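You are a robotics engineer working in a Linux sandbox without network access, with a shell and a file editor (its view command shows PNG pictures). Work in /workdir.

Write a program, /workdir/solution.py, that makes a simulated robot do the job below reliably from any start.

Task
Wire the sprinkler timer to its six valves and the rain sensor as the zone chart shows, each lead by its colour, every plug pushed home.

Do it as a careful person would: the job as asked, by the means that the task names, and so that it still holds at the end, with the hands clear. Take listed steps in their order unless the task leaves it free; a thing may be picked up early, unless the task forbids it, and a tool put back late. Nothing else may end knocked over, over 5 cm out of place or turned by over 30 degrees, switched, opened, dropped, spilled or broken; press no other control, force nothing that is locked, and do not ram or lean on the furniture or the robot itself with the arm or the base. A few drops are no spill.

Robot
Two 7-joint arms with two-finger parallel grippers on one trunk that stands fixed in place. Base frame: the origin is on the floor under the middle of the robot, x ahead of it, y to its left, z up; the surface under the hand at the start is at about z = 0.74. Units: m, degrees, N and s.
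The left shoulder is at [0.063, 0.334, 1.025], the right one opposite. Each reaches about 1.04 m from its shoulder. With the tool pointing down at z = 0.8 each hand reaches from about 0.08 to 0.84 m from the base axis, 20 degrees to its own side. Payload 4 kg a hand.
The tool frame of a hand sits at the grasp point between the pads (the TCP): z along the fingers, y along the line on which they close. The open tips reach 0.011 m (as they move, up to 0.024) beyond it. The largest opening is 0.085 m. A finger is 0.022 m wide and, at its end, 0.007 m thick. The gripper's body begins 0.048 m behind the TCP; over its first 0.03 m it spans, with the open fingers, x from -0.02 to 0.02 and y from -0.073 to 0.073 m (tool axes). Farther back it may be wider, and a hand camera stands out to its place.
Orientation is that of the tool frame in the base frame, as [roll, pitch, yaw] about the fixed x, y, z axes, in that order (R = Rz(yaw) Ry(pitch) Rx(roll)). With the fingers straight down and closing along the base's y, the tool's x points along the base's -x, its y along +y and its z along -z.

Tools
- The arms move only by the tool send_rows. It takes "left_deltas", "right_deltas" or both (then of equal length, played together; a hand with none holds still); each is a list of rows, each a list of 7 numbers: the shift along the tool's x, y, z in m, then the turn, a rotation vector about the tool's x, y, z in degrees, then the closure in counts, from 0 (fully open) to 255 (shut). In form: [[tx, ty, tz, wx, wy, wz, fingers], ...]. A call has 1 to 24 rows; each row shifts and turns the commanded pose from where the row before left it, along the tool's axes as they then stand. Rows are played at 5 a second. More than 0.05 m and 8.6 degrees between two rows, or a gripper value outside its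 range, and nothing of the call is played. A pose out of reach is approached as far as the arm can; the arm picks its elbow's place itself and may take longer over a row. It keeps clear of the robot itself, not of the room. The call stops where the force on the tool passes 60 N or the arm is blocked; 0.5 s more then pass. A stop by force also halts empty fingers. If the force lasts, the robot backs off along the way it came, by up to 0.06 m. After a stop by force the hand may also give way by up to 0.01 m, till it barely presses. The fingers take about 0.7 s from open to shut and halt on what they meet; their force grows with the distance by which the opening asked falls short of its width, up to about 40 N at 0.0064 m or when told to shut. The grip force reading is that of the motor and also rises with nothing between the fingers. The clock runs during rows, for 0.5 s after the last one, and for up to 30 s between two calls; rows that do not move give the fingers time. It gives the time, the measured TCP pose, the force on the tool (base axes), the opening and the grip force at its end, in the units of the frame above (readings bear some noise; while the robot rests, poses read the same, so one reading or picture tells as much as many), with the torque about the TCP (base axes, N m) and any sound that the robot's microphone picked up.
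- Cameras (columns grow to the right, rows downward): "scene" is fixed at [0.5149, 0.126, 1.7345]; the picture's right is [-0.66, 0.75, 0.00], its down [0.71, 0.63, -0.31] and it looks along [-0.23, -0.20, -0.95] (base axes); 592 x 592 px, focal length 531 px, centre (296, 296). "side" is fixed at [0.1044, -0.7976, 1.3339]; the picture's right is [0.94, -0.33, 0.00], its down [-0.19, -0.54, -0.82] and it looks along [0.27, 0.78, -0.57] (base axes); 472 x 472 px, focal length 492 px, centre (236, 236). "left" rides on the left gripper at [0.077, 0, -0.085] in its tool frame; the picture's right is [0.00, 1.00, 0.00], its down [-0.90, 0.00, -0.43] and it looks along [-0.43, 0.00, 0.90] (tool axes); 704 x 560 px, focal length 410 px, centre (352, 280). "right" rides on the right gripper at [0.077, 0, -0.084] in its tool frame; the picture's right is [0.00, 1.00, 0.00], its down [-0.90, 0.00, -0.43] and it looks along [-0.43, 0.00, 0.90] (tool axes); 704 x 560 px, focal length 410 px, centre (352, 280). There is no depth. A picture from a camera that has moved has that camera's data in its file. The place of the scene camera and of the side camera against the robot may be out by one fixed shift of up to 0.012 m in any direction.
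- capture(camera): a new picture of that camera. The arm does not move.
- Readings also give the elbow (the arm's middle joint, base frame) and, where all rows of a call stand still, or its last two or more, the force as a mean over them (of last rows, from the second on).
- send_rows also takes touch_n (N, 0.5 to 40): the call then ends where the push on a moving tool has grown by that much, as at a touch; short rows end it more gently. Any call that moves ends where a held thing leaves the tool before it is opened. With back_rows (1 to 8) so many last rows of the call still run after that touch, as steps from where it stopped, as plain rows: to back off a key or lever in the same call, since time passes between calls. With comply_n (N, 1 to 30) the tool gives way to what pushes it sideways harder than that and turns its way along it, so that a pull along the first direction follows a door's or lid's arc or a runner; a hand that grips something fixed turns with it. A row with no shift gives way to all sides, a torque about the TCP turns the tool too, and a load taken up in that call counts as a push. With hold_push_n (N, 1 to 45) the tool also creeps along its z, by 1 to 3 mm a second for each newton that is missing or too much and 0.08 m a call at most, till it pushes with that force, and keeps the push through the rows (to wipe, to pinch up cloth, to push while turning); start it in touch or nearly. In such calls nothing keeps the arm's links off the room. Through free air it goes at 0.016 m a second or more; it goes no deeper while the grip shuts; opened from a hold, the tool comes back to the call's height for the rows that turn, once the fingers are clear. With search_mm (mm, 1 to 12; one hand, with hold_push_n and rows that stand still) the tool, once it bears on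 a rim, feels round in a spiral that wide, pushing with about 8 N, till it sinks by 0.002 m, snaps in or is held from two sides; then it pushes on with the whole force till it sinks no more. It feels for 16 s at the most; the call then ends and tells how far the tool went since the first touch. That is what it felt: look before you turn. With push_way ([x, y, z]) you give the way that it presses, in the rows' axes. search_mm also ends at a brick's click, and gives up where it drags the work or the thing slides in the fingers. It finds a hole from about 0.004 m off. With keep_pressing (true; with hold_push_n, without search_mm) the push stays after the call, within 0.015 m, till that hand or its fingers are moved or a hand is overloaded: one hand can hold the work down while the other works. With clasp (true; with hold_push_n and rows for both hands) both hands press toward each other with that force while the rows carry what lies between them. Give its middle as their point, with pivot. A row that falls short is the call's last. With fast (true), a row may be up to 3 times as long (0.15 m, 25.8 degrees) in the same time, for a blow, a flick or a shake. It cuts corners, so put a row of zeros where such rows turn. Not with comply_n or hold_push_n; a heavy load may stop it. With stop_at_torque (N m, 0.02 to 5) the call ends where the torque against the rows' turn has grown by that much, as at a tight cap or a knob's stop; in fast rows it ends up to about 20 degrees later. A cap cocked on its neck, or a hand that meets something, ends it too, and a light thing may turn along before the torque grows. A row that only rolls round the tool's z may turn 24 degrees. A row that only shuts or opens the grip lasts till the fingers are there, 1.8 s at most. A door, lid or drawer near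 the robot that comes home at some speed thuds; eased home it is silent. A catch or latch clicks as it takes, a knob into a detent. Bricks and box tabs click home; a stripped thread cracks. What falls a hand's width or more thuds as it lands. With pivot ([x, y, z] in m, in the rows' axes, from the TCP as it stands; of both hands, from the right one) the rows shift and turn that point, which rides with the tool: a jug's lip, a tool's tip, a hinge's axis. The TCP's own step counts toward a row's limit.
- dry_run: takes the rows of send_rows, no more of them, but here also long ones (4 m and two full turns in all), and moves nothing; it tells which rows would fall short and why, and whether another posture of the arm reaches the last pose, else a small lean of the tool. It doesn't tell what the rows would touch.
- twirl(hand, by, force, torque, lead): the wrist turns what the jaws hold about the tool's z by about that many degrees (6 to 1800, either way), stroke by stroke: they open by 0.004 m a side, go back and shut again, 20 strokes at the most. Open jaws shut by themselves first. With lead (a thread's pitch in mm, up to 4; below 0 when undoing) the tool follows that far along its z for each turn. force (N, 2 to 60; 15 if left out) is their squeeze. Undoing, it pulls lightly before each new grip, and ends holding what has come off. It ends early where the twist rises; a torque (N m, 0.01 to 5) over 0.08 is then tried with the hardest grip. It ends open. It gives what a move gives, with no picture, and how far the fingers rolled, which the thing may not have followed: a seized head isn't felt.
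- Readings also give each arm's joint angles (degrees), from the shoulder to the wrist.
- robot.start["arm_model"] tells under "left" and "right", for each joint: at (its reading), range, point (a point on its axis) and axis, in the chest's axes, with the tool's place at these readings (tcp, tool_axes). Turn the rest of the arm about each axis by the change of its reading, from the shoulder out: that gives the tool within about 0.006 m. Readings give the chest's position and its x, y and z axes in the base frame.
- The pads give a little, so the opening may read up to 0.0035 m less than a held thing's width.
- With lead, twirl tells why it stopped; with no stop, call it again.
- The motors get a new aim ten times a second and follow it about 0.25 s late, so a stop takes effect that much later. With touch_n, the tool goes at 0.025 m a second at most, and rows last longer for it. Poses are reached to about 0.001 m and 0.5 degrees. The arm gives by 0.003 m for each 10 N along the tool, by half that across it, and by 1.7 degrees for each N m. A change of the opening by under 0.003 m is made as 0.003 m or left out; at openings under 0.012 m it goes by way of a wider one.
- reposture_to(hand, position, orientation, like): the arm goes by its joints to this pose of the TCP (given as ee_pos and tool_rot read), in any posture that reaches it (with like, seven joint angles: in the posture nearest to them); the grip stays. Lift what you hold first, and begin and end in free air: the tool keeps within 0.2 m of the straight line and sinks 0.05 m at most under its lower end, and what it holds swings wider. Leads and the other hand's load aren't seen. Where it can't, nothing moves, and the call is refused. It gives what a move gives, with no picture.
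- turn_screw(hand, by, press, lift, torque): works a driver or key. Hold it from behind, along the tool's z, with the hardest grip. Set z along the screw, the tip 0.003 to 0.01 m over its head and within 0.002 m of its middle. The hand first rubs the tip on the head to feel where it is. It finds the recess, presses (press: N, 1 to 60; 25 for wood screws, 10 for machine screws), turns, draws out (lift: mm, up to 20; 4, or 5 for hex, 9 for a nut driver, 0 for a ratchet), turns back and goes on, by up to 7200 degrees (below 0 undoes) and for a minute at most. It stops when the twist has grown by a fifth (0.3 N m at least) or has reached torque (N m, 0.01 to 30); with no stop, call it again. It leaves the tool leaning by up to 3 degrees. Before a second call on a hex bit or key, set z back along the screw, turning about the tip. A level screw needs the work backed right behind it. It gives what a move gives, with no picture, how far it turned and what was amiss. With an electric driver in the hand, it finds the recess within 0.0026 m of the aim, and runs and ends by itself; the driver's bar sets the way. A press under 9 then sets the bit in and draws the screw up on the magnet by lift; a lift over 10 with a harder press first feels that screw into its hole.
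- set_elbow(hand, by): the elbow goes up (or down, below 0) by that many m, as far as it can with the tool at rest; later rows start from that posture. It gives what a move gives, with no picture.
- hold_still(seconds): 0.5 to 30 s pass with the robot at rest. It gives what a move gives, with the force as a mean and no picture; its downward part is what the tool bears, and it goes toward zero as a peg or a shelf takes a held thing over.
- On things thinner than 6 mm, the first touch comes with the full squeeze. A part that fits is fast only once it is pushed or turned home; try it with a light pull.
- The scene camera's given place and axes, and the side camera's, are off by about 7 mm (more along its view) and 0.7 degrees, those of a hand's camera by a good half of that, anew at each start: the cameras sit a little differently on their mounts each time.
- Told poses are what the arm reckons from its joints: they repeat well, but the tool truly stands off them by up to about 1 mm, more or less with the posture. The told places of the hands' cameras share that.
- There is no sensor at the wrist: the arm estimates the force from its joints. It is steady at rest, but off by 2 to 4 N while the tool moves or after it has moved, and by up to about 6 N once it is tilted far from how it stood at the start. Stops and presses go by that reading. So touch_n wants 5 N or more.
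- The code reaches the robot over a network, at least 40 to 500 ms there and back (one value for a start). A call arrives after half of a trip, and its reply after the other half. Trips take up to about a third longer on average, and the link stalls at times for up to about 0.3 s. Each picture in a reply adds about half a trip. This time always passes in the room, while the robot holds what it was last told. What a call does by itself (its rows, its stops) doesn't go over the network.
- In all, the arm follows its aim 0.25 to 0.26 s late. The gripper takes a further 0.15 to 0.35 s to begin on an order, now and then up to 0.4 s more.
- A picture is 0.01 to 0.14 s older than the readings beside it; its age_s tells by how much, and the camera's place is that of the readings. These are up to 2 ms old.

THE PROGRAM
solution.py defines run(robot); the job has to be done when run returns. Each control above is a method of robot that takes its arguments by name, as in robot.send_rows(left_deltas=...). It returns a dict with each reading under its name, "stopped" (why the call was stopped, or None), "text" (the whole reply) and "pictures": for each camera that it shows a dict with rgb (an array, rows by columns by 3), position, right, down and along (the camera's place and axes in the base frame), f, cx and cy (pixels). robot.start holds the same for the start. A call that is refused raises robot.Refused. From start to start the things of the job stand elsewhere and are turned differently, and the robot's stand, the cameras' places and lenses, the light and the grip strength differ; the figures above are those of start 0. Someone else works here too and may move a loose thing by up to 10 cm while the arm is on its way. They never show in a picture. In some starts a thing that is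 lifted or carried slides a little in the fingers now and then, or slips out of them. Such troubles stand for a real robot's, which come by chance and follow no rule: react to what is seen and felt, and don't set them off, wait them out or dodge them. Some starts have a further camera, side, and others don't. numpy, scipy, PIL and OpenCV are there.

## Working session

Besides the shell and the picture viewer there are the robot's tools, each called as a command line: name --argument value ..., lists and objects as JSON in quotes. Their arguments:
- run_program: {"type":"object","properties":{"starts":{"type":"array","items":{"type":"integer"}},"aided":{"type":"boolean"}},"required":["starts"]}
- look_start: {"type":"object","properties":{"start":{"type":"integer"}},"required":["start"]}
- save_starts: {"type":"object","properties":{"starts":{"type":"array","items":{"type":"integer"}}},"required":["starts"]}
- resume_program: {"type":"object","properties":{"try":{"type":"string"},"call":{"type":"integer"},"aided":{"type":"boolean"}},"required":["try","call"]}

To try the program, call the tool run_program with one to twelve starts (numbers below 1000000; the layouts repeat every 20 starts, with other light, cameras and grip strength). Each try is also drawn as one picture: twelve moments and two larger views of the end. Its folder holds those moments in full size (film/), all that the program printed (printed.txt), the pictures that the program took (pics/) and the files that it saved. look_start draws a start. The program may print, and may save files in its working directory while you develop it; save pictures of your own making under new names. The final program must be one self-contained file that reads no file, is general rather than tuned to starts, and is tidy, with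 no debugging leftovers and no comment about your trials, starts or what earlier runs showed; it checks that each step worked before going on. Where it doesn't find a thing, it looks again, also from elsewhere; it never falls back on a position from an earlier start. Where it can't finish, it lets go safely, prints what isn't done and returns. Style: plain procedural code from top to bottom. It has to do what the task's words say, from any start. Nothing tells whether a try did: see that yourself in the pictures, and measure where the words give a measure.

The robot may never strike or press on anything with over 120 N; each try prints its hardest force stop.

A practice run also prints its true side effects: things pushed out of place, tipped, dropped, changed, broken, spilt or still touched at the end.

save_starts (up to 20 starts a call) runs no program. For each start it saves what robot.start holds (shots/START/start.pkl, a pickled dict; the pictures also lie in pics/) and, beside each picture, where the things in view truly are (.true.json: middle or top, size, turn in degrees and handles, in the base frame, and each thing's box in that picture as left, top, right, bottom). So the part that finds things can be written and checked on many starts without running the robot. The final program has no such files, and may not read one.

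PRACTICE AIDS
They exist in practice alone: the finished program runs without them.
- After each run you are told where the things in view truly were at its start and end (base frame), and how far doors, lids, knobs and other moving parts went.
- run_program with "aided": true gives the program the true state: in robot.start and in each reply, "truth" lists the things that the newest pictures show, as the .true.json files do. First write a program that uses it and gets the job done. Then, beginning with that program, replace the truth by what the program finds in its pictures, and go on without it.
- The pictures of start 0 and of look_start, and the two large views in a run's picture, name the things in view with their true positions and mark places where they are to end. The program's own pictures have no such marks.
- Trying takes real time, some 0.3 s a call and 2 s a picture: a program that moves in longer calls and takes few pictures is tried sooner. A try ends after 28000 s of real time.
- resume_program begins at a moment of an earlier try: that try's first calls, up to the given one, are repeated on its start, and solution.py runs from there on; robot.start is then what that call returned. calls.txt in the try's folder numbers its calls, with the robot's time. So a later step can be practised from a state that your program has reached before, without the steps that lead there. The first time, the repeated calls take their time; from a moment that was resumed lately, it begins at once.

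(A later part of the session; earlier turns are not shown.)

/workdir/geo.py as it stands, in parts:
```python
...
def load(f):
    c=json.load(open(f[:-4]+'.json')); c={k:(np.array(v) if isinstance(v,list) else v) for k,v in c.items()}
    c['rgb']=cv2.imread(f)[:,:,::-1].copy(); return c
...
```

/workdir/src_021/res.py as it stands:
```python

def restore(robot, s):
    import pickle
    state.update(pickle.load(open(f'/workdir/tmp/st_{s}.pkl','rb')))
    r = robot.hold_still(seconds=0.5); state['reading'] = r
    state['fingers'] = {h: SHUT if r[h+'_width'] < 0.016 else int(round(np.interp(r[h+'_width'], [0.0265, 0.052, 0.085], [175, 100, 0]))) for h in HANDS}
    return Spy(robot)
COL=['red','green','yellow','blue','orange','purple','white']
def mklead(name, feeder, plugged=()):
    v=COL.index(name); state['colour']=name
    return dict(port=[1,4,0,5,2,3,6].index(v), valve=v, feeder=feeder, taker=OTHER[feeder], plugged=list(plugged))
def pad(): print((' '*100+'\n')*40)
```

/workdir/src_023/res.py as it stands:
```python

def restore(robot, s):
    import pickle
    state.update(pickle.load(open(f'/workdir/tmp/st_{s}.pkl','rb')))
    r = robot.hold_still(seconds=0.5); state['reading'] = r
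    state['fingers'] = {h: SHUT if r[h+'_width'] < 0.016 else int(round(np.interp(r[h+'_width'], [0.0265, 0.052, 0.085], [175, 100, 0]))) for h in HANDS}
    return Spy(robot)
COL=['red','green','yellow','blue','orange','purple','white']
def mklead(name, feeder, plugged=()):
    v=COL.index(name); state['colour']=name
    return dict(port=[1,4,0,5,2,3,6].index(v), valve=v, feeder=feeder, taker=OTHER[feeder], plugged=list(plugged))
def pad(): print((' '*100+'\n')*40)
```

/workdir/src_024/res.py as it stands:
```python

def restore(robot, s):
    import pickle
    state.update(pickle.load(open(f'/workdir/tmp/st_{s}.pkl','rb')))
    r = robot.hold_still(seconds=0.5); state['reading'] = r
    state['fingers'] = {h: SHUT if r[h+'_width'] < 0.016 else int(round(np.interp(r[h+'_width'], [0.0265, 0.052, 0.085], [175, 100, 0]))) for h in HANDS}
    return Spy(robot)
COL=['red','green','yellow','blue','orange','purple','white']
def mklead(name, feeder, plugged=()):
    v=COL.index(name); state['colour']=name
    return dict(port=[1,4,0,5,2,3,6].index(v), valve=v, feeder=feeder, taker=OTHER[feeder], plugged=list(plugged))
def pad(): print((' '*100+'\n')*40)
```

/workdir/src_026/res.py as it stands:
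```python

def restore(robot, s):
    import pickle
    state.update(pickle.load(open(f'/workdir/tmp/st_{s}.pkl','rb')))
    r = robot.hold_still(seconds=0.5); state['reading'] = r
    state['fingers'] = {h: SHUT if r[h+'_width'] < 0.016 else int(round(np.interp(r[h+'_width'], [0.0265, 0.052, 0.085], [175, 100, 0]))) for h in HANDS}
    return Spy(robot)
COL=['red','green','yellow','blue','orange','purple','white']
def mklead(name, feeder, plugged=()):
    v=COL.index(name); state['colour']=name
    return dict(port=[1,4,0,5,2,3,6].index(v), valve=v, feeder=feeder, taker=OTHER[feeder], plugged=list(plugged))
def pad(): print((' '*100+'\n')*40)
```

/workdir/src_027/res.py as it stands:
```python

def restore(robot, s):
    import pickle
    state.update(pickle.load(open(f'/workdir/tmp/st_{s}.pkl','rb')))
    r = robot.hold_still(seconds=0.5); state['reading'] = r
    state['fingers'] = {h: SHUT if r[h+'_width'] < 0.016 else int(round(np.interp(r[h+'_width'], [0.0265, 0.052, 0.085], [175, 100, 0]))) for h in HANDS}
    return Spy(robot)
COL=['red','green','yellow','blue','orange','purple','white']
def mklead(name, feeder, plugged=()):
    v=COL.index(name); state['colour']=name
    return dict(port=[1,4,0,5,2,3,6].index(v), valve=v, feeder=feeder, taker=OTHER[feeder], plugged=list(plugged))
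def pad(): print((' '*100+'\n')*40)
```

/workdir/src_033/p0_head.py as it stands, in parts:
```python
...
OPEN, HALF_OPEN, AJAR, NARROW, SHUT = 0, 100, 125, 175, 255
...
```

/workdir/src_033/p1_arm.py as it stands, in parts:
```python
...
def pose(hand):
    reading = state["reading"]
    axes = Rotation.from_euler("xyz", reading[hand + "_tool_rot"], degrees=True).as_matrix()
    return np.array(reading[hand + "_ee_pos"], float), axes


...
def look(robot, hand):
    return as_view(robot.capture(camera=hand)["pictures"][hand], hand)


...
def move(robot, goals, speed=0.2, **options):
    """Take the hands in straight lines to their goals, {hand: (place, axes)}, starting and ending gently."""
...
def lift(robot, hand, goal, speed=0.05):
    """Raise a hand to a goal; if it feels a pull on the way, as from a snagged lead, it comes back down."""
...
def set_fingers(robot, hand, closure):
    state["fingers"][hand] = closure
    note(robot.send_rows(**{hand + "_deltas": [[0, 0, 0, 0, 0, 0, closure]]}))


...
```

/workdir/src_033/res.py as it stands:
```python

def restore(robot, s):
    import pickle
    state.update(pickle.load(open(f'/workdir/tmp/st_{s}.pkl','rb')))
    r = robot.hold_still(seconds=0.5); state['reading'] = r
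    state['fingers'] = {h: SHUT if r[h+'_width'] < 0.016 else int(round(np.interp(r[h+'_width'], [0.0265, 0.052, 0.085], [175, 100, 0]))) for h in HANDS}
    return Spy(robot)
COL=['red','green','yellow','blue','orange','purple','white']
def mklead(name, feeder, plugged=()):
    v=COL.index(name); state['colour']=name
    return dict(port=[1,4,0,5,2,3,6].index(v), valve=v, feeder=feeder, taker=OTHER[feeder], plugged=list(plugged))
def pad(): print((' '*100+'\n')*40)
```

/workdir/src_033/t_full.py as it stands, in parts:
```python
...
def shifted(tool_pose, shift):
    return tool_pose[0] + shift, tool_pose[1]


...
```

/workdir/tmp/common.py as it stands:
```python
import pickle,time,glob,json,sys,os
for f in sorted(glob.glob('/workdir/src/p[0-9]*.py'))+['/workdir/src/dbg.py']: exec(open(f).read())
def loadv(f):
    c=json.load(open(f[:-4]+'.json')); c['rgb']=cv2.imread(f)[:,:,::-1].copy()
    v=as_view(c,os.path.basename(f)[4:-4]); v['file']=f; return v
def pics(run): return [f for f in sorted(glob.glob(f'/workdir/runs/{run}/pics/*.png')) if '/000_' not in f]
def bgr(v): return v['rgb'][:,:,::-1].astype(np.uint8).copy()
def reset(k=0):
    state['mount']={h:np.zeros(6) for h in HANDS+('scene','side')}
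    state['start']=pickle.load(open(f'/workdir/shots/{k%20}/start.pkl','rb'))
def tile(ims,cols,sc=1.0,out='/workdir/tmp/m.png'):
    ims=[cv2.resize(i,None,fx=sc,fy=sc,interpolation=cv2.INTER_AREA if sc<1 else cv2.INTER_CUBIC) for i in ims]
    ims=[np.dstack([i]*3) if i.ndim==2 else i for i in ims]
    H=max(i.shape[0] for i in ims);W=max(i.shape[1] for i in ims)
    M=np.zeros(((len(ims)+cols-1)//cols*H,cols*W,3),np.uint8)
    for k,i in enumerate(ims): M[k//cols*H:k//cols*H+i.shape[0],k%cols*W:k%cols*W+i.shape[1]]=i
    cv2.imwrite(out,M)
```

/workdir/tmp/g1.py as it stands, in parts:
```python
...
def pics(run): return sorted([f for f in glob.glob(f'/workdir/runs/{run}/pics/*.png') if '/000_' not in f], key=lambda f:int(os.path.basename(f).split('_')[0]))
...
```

resume_program --try "033_start236" --call 608

```text
start 236: the program ran to its end; ended at 1149 s after 10 calls; force stops 0; side effects: sz white lead is still touched; sz blue lead is still touched; picture: runs/035_start236/film.png
truly, at the start (base frame, m): orange lead middle [0.363, -0.272, 0.752]; orange plug middle [0.334, -0.174, 0.755], turned -155.0 degrees; orange plug middle [0.369, -0.17, 0.755], turned -48.0 degrees; yellow lead middle [0.318, 0.397, 0.752]; yellow plug middle [0.3, 0.297, 0.755], turned -106.0 degrees; yellow plug middle [0.336, 0.297, 0.755], turned -66.0 degrees; red lead middle [0.386, 0.398, 0.752]; red plug middle [0.368, 0.297, 0.755], turned -49.0 degrees; red plug middle [0.404, 0.297, 0.755], turned -82.0 degrees; white lead middle [0.454, 0.398, 0.752]; white plug middle [0.436, 0.297, 0.755], turned -72.0 degrees; white plug middle [0.472, 0.297, 0.755], turned -30.0 degrees; green lead middle [0.43, -0.264, 0.752]; green plug middle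 [0.401, -0.166, 0.755], turned -70.0 degrees; green plug middle [0.437, -0.162, 0.755], turned 8.0 degrees; blue lead middle [0.522, 0.398, 0.752]
truly, at the end (base frame, m): orange lead middle [0.436, 0.117, 0.845]; orange plug middle [0.523, 0.144, 0.806], turned 105.0 degrees; orange plug middle [0.409, 0.034, 0.839], turned 89.0 degrees; yellow lead middle [0.318, 0.397, 0.752]; yellow plug middle [0.3, 0.297, 0.755], turned 99.0 degrees; yellow plug middle [0.336, 0.297, 0.755], turned 109.0 degrees; red lead middle [0.386, 0.398, 0.752]; red plug middle [0.368, 0.297, 0.755], turned 70.0 degrees; red plug middle [0.404, 0.297, 0.755], turned 105.0 degrees; white lead middle [0.469, -0.097, 0.893]; white plug middle [0.514, -0.036, 0.814], turned 76.0 degrees; white plug middle [0.404, -0.057, 0.844], turned 87.0 degrees; green lead middle [0.476, 0.22, 0.896]; green plug middle [0.525, 0.18, 0.804], turned 104.0 degrees; green plug middle [0.416, 0.169, 0.833], turned 88.0 degrees; blue lead middle [0.437, 0.012, 0.865]
```

```bash
cd /workdir; cat > tmp/sh.py <<'E'
import sys
exec(open('/workdir/tmp/g1.py').read().split("if __name__")[0])
fs=pics(sys.argv[1]); tile([cv2.imread(f) for f in fs],int(sys.argv[2]),float(sys.argv[3]))
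E
grep -v '^ *$' runs/035_start236/printed.txt | cut -c1-260; python tmp/sh.py 035_start236 2 0.8
```

```text
  #1 1142.4 send r [0.402, -0.0573, 0.852] [180, 0, -3] F [-0.5, 0.2, 2.1] w 0.0269 q [25, 33, -20, 104, 16, 46, -56] 
  #2 1143.7 send r [0.3879, -0.0566, 0.8554] [180, 0, -3] F [2.0, 1.1, 0.3] w 0.0269 q [26, 32, -20, 106, 15, 45, -57] 
back True
  #3 capture right
  #4 1145.7 send r [0.3869, -0.0554, 0.8628] [-180, 0, -3] F [1.8, 1.8, -4.6] w 0.0264 q [25, 31, -21, 105, 14, 47, -56] ["stopped in row 5 (right hand): the force on the tool changed by as much as was asked; the commanded pose now lies on the row's line, as f
up False
  #5 capture right
  #6 1147.3 send r [0.388, -0.056, 0.8641] [-180, 1, -4] F [1.5, 2.4, -7.9] w 0.0264 q [25, 31, -21, 105, 14, 47, -56] ["stopped in row 4 (right hand): the force on the tool changed by as much as was asked; the commanded pose now lies on the row's line, as far
up False
  #7 capture right
  #8 1149.3 send r [0.3883, -0.0546, 0.8797] [180, 0, -3] F [2.5, 6.3, -18.0] w 0.0257 q [25, 30, -21, 103, 13, 50, -55] 
up True
  #9 capture right
```

View /workdir/tmp/m.png

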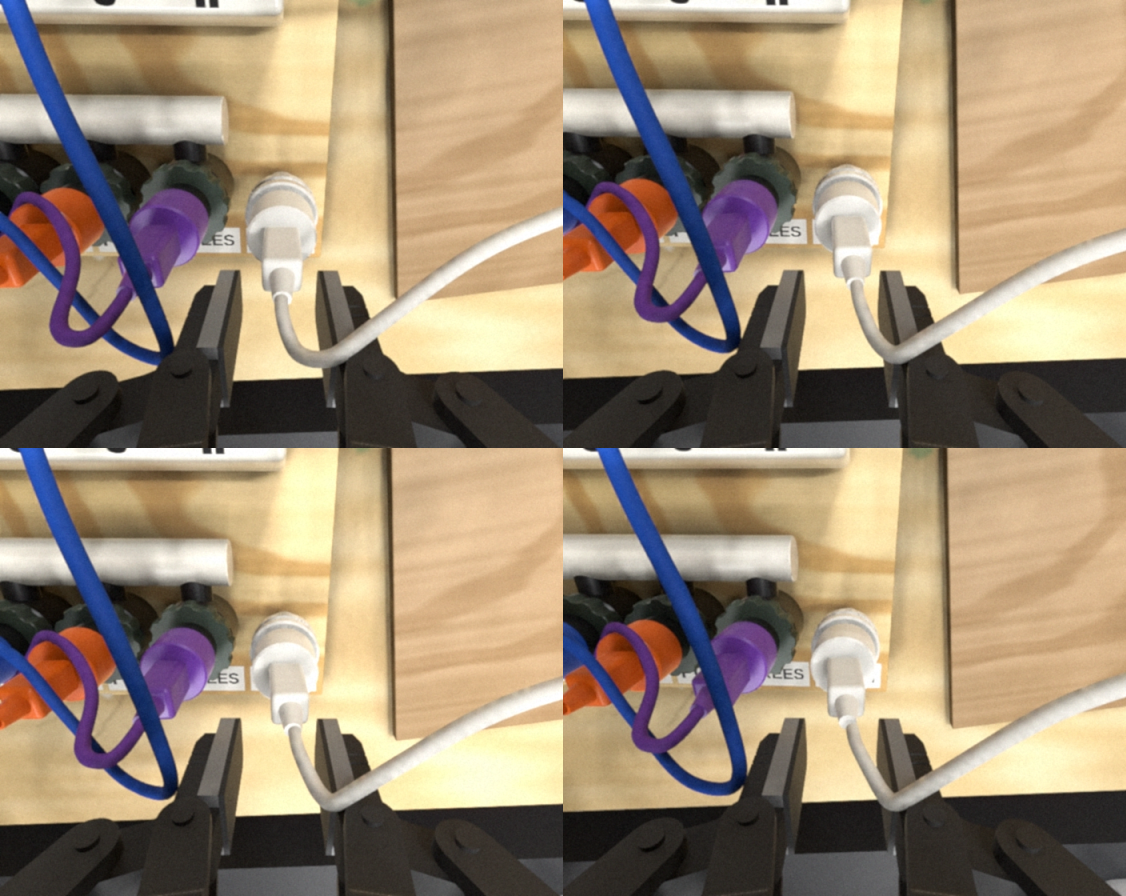

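```bash
cd /workdir; cat > src/t_x.py <<'E'

def run(robot):
    robot=restore(robot,101); B='right'; A='left'
    set_fingers(robot,B,NARROW)
    p,a=pose(B)
    print('up', lift(robot,B,(p+0.02*Z,a))); look(robot,B)
    print('back', move(robot,{B:(p-0.035*a[:,0],a)},0.05,touch_n=11)); look(robot,B)
    for k in range(2):
        print('up', move(robot,{B:shifted(pose(B),0.02*Z)},0.05,touch_n=11)); look(robot,B)
    pad()
E
./mk.sh src/res.py src/t_x.py
```

```text
(no output)
```

resume_program --try "033_start236" --call 608

```text
start 236: the program ran to its end; ended at 1152 s after 11 calls; force stops 0; side effects: none; picture: runs/036_start236/film.png
truly, at the start (base frame, m): orange lead middle [0.363, -0.272, 0.752]; orange plug middle [0.334, -0.174, 0.755], turned -155.0 degrees; orange plug middle [0.369, -0.17, 0.755], turned -48.0 degrees; yellow lead middle [0.318, 0.397, 0.752]; yellow plug middle [0.3, 0.297, 0.755], turned -106.0 degrees; yellow plug middle [0.336, 0.297, 0.755], turned -66.0 degrees; red lead middle [0.386, 0.398, 0.752]; red plug middle [0.368, 0.297, 0.755], turned -49.0 degrees; red plug middle [0.404, 0.297, 0.755], turned -82.0 degrees; white lead middle [0.454, 0.398, 0.752]; white plug middle [0.436, 0.297, 0.755], turned -72.0 degrees; white plug middle [0.472, 0.297, 0.755], turned -30.0 degrees; green lead middle [0.43, -0.264, 0.752]; green plug middle [0.401, -0.166, 0.755], turned -70.0 degrees; green plug middle [0.437, -0.162, 0.755], turned 8.0 degrees; blue lead middle [0.522, 0.398, 0.752]
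truly, at the end (base frame, m): orange lead middle [0.435, 0.113, 0.84]; orange plug middle [0.523, 0.141, 0.802], turned 105.0 degrees; orange plug middle [0.408, 0.031, 0.83], turned 88.0 degrees; yellow lead middle [0.318, 0.397, 0.752]; yellow plug middle [0.3, 0.297, 0.755], turned 99.0 degrees; yellow plug middle [0.336, 0.297, 0.755], turned 109.0 degrees; red lead middle [0.386, 0.398, 0.752]; red plug middle [0.368, 0.297, 0.755], turned 70.0 degrees; red plug middle [0.404, 0.297, 0.755], turned 105.0 degrees; white lead middle [0.469, -0.106, 0.865]; white plug middle [0.512, -0.038, 0.802], turned 76.0 degrees; white plug middle [0.403, -0.059, 0.831], turned 87.0 degrees; green lead middle [0.476, 0.213, 0.896]; green plug middle [0.525, 0.177, 0.802], turned 104.0 degrees; green plug middle [0.416, 0.165, 0.83], turned 88.0 degrees; blue lead middle [0.435, 0.005, 0.851]
```

```bash
cd /workdir; grep -v '^ *$' runs/036_start236/printed.txt | cut -c1-200; python tmp/sh.py 036_start236 2 0.7
```

```text
  #1 1142.4 send r [0.402, -0.0573, 0.852] [180, 0, -3] F [-0.5, 0.2, 2.1] w 0.0269 q [25, 33, -20, 104, 16, 46, -56] 
  #2 1144.2 send r [0.4012, -0.0566, 0.8617] [180, 0, -4] F [-1.3, 2.1, -2.5] w 0.0264 q [24, 32, -21, 103, 15, 48, -55] ["stopped in row 5 (right hand): the force on the tool changed by as much as wa
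  #3 1145.0 send r [0.4034, -0.0579, 0.8538] [-180, -1, -4] F [-0.6, -0.5, 2.4] w 0.0269 q [25, 32, -20, 104, 16, 46, -56] 
up False
  #4 capture right
  #5 1147.5 send r [0.3672, -0.0556, 0.8521] [180, 0, -3] F [1.0, 0.3, -0.4] w 0.0269 q [28, 30, -20, 109, 15, 43, -60] 
back True
  #6 capture right
  #7 1149.4 send r [0.3675, -0.0553, 0.8717] [180, 0, -3] F [-0.6, -0.9, -0.5] w 0.0269 q [27, 28, -21, 108, 14, 46, -59] 
up True
  #8 capture right
  #9 1151.3 send r [0.3673, -0.0557, 0.8917] [180, 0, -3] F [0.3, 0.1, -0.7] w 0.0269 q [26, 26, -21, 106, 13, 50, -58] 
up True
  #10 capture right
```

View /workdir/tmp/m.png

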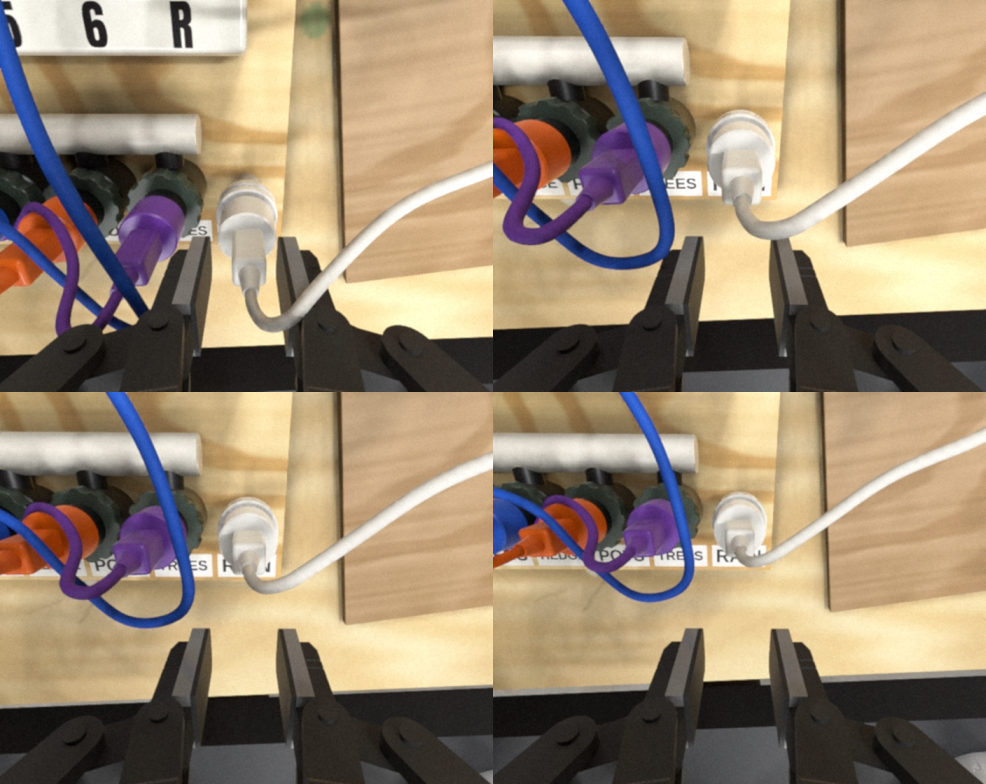

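```bash
cd /workdir; ls runs | awk -F_ '{print $1}' | uniq -c | tr '\n' ' '; echo; grep -n -E "==== LEAD|^-- |SEAT|FAILED|SNAG|INJ|pop" runs/028_start7/printed.txt | cut -c1-160 | head -120
```

```text
      1 002       1 003       1 004       1 005       1 006       1 007       1 008       4 009       2 010       3 011       4 012       4 013       1 014       1 015       4 016       4 017       1 019       1 020       4 021       6 022      12 023      12 024      12 025      12 026      12 027      12 028       1 029      12 030       6 031       6 032      12 033       1 034       1 035       1 036 
43:==== LEAD purple F2b
44:-- pick
67:-- first_handover
78:-- catch
90:INJECT drop F2b left
99:FAILED catch
100:-- pick
129:-- first_handover
140:-- catch
160:FAILED catch
161:-- catch
181:FAILED catch
182:-- pick
209:FAILED pick
210:-- pick
235:-- first_handover
246:-- catch
266:FAILED catch
267:-- catch
289:-- plug_port
327:SEAT True [-0.2671 -0.0935 -3.2385] depth 9.6
331:-- second_handover
339:FAILED second_handover
340:-- second_handover
348:FAILED second_handover
349:-- pick
402:-- first_handover
416:-- plug_valve
445:SEAT False [  0.3237   0.4285 -10.8385] depth 0.4
461:SEAT True [-3.5536  0.0079 -1.3385] depth 9.9
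466:==== LEAD blue F5
467:-- pick
493:-- first_handover
504:-- catch
522:-- plug_port
563:SEAT True [ 0.8189 -0.1853  0.9615] depth 10.3
567:-- second_handover
568:INJECT drop F5 left
572:FAILED second_handover
573:-- pick
602:FAILED pick
603:-- pick
625:FAILED pick
626:-- pick
648:FAILED pick
649:-- pick
666:FAILED pick
667:-- pick
684:FAILED pick
685:-- pick
707:FAILED pick
708:-- pick
730:FAILED pick
732:==== LEAD red G4
733:-- pick
757:-- first_handover
760:INJECT fail G4 hand_over
761:FAILED first_handover
762:-- first_handover
765:INJECT fail G4 hand_over
766:FAILED first_handover
767:-- pick
807:FAILED pick
808:-- pick
844:FAILED pick
845:-- pick
881:FAILED pick
882:-- pick
918:FAILED pick
919:-- pick
955:FAILED pick
956:-- pick
991:-- first_handover
1003:-- catch
1025:-- plug_port
1066:SEAT True [ 0.3994 -0.0003  1.2615] depth 9.4
1070:-- second_handover
1082:-- plug_valve
1118:SEAT True [ 1.2813 -0.3852 -2.0385] depth 9.4
```

```bash
cd /workdir; sed -n '455,470p;560,568p;1062,1070p;1114,1130p' runs/028_start7/printed.txt | cut -c1-200; cat src/t_sn.py; cat src/t_tw.py
```

```text
  #331 772.6 send r [0.3859, -0.13, 0.8569] [-180, 0, 6] F [-5.3, -3.7, 16.7] w 0.0127 q [22, 26, -12, 114, 8, 41, -33] 
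  #332 773.4 send r [0.3859, -0.13, 0.8564] [-180, 0, 6] F [-6.0, -4.1, 20.1] w 0.0127 q [22, 26, -12, 114, 8, 40, -33] 
  #333 774.2 send r [0.3859, -0.1299, 0.8541] [-180, 0, 6] F [-5.8, -4.3, 19.6] w 0.0127 q [22, 26, -12, 114, 8, 40, -33] 
  #334 775.0 send r [0.3856, -0.1299, 0.8524] [-180, 0, 6] F [-6.6, -4.1, 22.0] w 0.0127 q [22, 26, -12, 115, 8, 40, -34] ['heard: snap']
  #335 775.8 send r [0.3856, -0.1299, 0.8524] [-180, 0, 6] F [-7.4, -4.6, 25.5] w 0.0127 q [23, 26, -12, 115, 8, 40, -34] 
  #336 776.6 send r [0.3857, -0.1299, 0.8524] [-180, 0, 6] F [-2.1, -0.9, 0.6] w 0.0127 q [22, 26, -12, 115, 8, 40, -33] 
SEAT True [-3.5536  0.0079 -1.3385] depth 9.9
  #337 777.7 send r [0.3857, -0.13, 0.8524] [-180, 0, 6] F [-2.2, -0.6, 0.3] w 0.0268 q [22, 26, -12, 115, 8, 40, -33] 
  #338 779.7 send r [0.3862, -0.1297, 0.8921] [-180, 0, 6] F [-1.8, -0.2, -2.7] w 0.0268 q [22, 22, -13, 112, 7, 47, -32] 
  #339 781.7 send r [0.3891, -0.129, 1.0004] [-180, 0, 6] F [-0.3, -0.7, -1.1] w 0.0268 q [20, 14, -14, 100, 4, 67, -29] 
RESULT F2b purple ['port', 'valve']
==== LEAD blue F5
-- pick
  #340 782.5 send r [0.389, -0.1292, 1.0301] [-180, 0, 6] F [0.5, -1.3, -2.8] w 0.0268 q [20, 12, -14, 96, 3, 72, -28] 
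  #341 785.0 repo r [0.4202, -0.3606, 1.0808] [-180, 0, 0] F [-1.7, -0.1, -1.8] w 0.0268 q [-5, 7, 0, 93, 0, 80, 5] 
  #342 795.0 repo l [0.4317, 0.2656, 1.0003] [180, 0, 90] F [1.2, -2.4, 0.3] w 0.0268 q [9, 12, -1, 101, 0, 66, -100] 
  #406 915.2 send r [0.4954, -0.0999, 0.8221] [180, 0, -15] F [-4.5, -4.8, 14.4] w 0.0127 q [6, 45, -36, 93, 32, 52, -69] ['heard: snap']
  #407 916.0 send r [0.4955, -0.0999, 0.8221] [180, 0, -15] F [-5.3, -5.5, 17.9] w 0.0127 q [6, 46, -36, 93, 32, 52, -69] 
  #408 916.8 send r [0.4955, -0.1, 0.8221] [180, 0, -15] F [-0.7, -2.3, -1.2] w 0.0127 q [6, 45, -36, 93, 32, 52, -69] 
SEAT True [ 0.8189 -0.1853  0.9615] depth 10.3
  #409 918.0 send r [0.4946, -0.0992, 0.8221] [180, 0, -15] F [-2.4, -0.4, -2.4] w 0.0268 q [6, 45, -36, 93, 32, 52, -69] 
  #410 920.0 send r [0.4947, -0.0998, 0.8626] [180, 0, -15] F [-1.4, -0.9, -1.9] w 0.0268 q [5, 42, -38, 91, 29, 57, -67] 
  #411 922.1 send r [0.4942, -0.1, 0.9996] [-180, 0, -15] F [-1.4, -0.3, -3.2] w 0.0268 q [3, 33, -42, 79, 22, 76, -61] 
-- second_handover
INJECT drop F5 left
  #741 1646.3 send r [0.4834, 0.0074, 0.8244] [-180, 0, -15] F [-2.3, -3.2, 9.6] w 0.0127 q [29, 46, -17, 83, 15, 53, -65] 
  #742 1647.1 send r [0.4833, 0.0074, 0.8223] [-180, 0, -15] F [-2.1, -3.5, 10.0] w 0.0127 q [29, 46, -17, 83, 15, 53, -65] ['heard: snap']
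  #743 1647.9 send r [0.4834, 0.0073, 0.8218] [-180, 0, -15] F [-2.2, -3.8, 11.7] w 0.0127 q [29, 46, -17, 83, 15, 53, -65] 
  #744 1648.7 send r [0.4834, 0.0073, 0.8218] [-180, 0, -15] F [0.7, -1.0, -0.1] w 0.0127 q [29, 46, -17, 83, 15, 53, -65] 
SEAT True [ 0.3994 -0.0003  1.2615] depth 9.4
  #745 1649.9 send r [0.483, 0.0075, 0.8218] [-180, 0, -15] F [0.2, -1.0, -0.4] w 0.0268 q [29, 46, -17, 83, 15, 53, -65] 
  #746 1651.9 send r [0.4833, 0.0083, 0.8617] [-180, 0, -15] F [-0.9, -0.8, -2.0] w 0.0268 q [29, 43, -18, 81, 14, 58, -64] 
  #747 1654.1 send r [0.4828, 0.0077, 1.0] [180, 0, -15] F [1.3, -0.2, -3.5] w 0.0268 q [29, 35, -18, 68, 11, 79, -61] 
-- second_handover
  #783 1700.2 send r [0.3661, 0.0944, 0.8573] [-180, 0, 6] F [-1.7, -4.1, 18.2] w 0.0127 q [44, 41, -16, 86, 13, 55, -58] 
  #784 1701.0 send r [0.3662, 0.0947, 0.8536] [-180, 0, 6] F [-0.1, -3.1, 15.6] w 0.0127 q [44, 41, -16, 86, 13, 55, -58] ['heard: snap']
  #785 1701.8 send r [0.3662, 0.0947, 0.8531] [-180, 0, 6] F [-0.7, -3.6, 17.1] w 0.0127 q [44, 41, -16, 86, 13, 55, -58] 
  #786 1702.6 send r [0.3662, 0.0947, 0.8531] [-180, 0, 6] F [3.9, 3.1, -1.9] w 0.0127 q [44, 41, -16, 86, 13, 55, -58] 
SEAT True [ 1.2813 -0.3852 -2.0385] depth 9.4
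  #787 1704.2 send r [0.3658, 0.0949, 0.8529] [-180, 0, 6] F [0.1, 0.3, -2.5] w 0.0264 q [44, 41, -16, 86, 13, 55, -58] 
  #788 1706.2 send r [0.3639, 0.0936, 0.887] [-180, 0, 6] F [-0.4, 0.2, -16.1] w 0.0264 q [44, 38, -17, 84, 12, 60, -57] 
  #789 1708.2 send r [0.3672, 0.0923, 0.9973] [180, 1, 6] F [0.7, -2.3, -21.5] w 0.0268 q [44, 33, -18, 72, 9, 77, -55] 
RESULT G4 red ['port', 'valve']
  #790 1711.8 repo l [0.4203, 0.3594, 1.0801] [180, 0, 0] F [1.1, -2.1, 0.0] w 0.0271 q [-7, 7, -2, 93, 0, 80, 5] 
  #791 1713.0 send r [0.3663, 0.0931, 1.0297] [180, 1, 6] F [2.3, -2.9, -24.0] w 0.0268 q [44, 32, -18, 68, 9, 82, -55] 
  #792 1716.8 repo r [0.4192, -0.3601, 1.0804] [180, 0, 0] F [-0.8, -1.0, -2.0] w 0.0268 q [-6, 7, -1, 93, 0, 80, 5] ['heard: thud']
                                                                                                    
                                                                                                    
                                                                                                    
                                                                                                    
                                                                                                    

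import os
SN = {'n': 0, 'fake': 0, 'pinch': False, 'in': False, 'k': 0}
_withdraw, _lift, _run = withdraw, lift, run
def lift(robot, hand, goal, speed=0.05):
    if SN['in'] and SN['pinch']:
        SN['pinch'] = False; print('INJECT pinch')
        move(robot, {hand: shifted(pose(hand), 0.012 * Z)}, 0.05)
        set_fingers(robot, hand, SHUT)
    if SN['in'] and SN['fake'] and goal[0][2] > 0.999:
        SN['fake'] -= 1; print('INJECT snag'); return False
    return _lift(robot, hand, goal, speed)
def withdraw(robot, hand):
    SN['n'] += 1; n = SN['n']
    SN['pinch'] = False
    SN['fake'] = {2: 1 + SN['k'] % 2, 3: 2 + SN['k'], 4: 9 - SN['k'], 5 + SN['k'] % 2: 99}.get(n, 0)
    SN['in'] = True
    ok = _withdraw(robot, hand)
    SN['in'] = False
    print('WITHDRAW', n, ok)
    return ok
def run(robot):
    k = 0
    while True:
        try: os.mkdir(f'/workdir/tmp/cnt/{k}'); break
        except FileExistsError: k += 1
    SN['k'] = k
    _run(robot)

import os
TW = {'by': 0, 'roll': 0}
_seat = seat
def seat(robot, hand, place, axes, pitch, attempt):
    if pitch == VALVE_PITCH and TW['roll'] and attempt == 0:
        p, a = pose(hand)
        move(robot, {hand: (p + 0.04 * Z, a)}, 0.1)
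        for f in (0.5, 1, 0.5, 0, -0.5, 0):
            move(robot, {hand: (p + 0.04 * Z, turn(Z, f * TW['roll']) @ a)}, 0.1)
        print('INJECT roll', TW['roll'])
        move(robot, {hand: (p, a)}, 0.1)
    ok = _seat(robot, hand, place, axes, pitch, attempt)
    if ok and pitch == PORT_PITCH and TW['by']:
        p, a = pose(hand); s = np.sign(TW['by'])
        print('INJECT twist', TW['by'])
        for k in range(abs(TW['by']) // 90):
            set_fingers(robot, hand, NARROW)
            move(robot, {hand: (p, turn(Z, -45 * s) @ a)}, 0.1) if k else None
            if k: 
                set_fingers(robot, hand, SHUT)
                move(robot, {hand: (p, turn(Z, 45 * s) @ a)}, 0.1)
            else:
                set_fingers(robot, hand, SHUT)
                move(robot, {hand: (p, turn(Z, 45 * s) @ a)}, 0.1)
        set_fingers(robot, hand, NARROW)
        move(robot, {hand: (p, a)}, 0.1)
    return ok
def run(robot):
    k = 0
    while True:
        try: os.mkdir(f'/workdir/tmp/cnt/{k}'); break
        except FileExistsError: k += 1
    robot = Spy(robot)
    state.update(start=robot.start, reading=robot.start, fingers={hand: OPEN for hand in HANDS}, caught=False)
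    chart = survey(robot, np.array([0.43, 0, 0.8]), 0.31) and find_chart(robot)
    leads = state["leads"] = plan_leads(robot, chart)
    for j, lead in enumerate([leads[i] for i in (0, 3, 5)]):
        TW['by'], TW['roll'] = [(450, 0), (-450, 0), (810, 0), (-810, 0), (450, 120), (-450, -120)][(k + 2 * j + j // 2) % 6]
        state["colour"] = COL[lead["valve"]]
        dbg("==== LEAD", state["colour"], f"{TW['by']}/{TW['roll']}")
        wire(robot, lead)
        dbg('RESULT', 'T', state['colour'], lead['plugged'])
        if state['caught']: print('CAUGHT'); break
    else:
        for hand in HANDS: park(robot, hand)
    dbg((" " * 100 + "\n") * 40)
```

```bash
cd /workdir; cat > tmp/h1.py <<'E'
exec(open('/workdir/tmp/g1.py').read().split("if __name__")[0])
V=[];P=[]
for run in sorted(os.listdir('runs')):
    if run[:3] not in ('021','022','025','026','028'): continue
    for f in pics(run):
        c=json.load(open(f[:-4]+'.json'))
        z=c['position'][2]; al=c['along']
        if abs(al[2]+0.9)<0.015:
            if 0.944<z<0.951: V.append(f)
            if 0.915<z<0.923: P.append(f)
print(len(V),len(P))
rs=np.random.RandomState(0)
tile([cv2.imread(f)[130:560,130:574] for f in rs.choice(V,48,replace=False)],8,0.45)
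tile([cv2.imread(f)[130:560,130:574] for f in rs.choice(P,48,replace=False)],8,0.45,'tmp/m2.png')
E
python tmp/h1.py
```

```text
64 94
```

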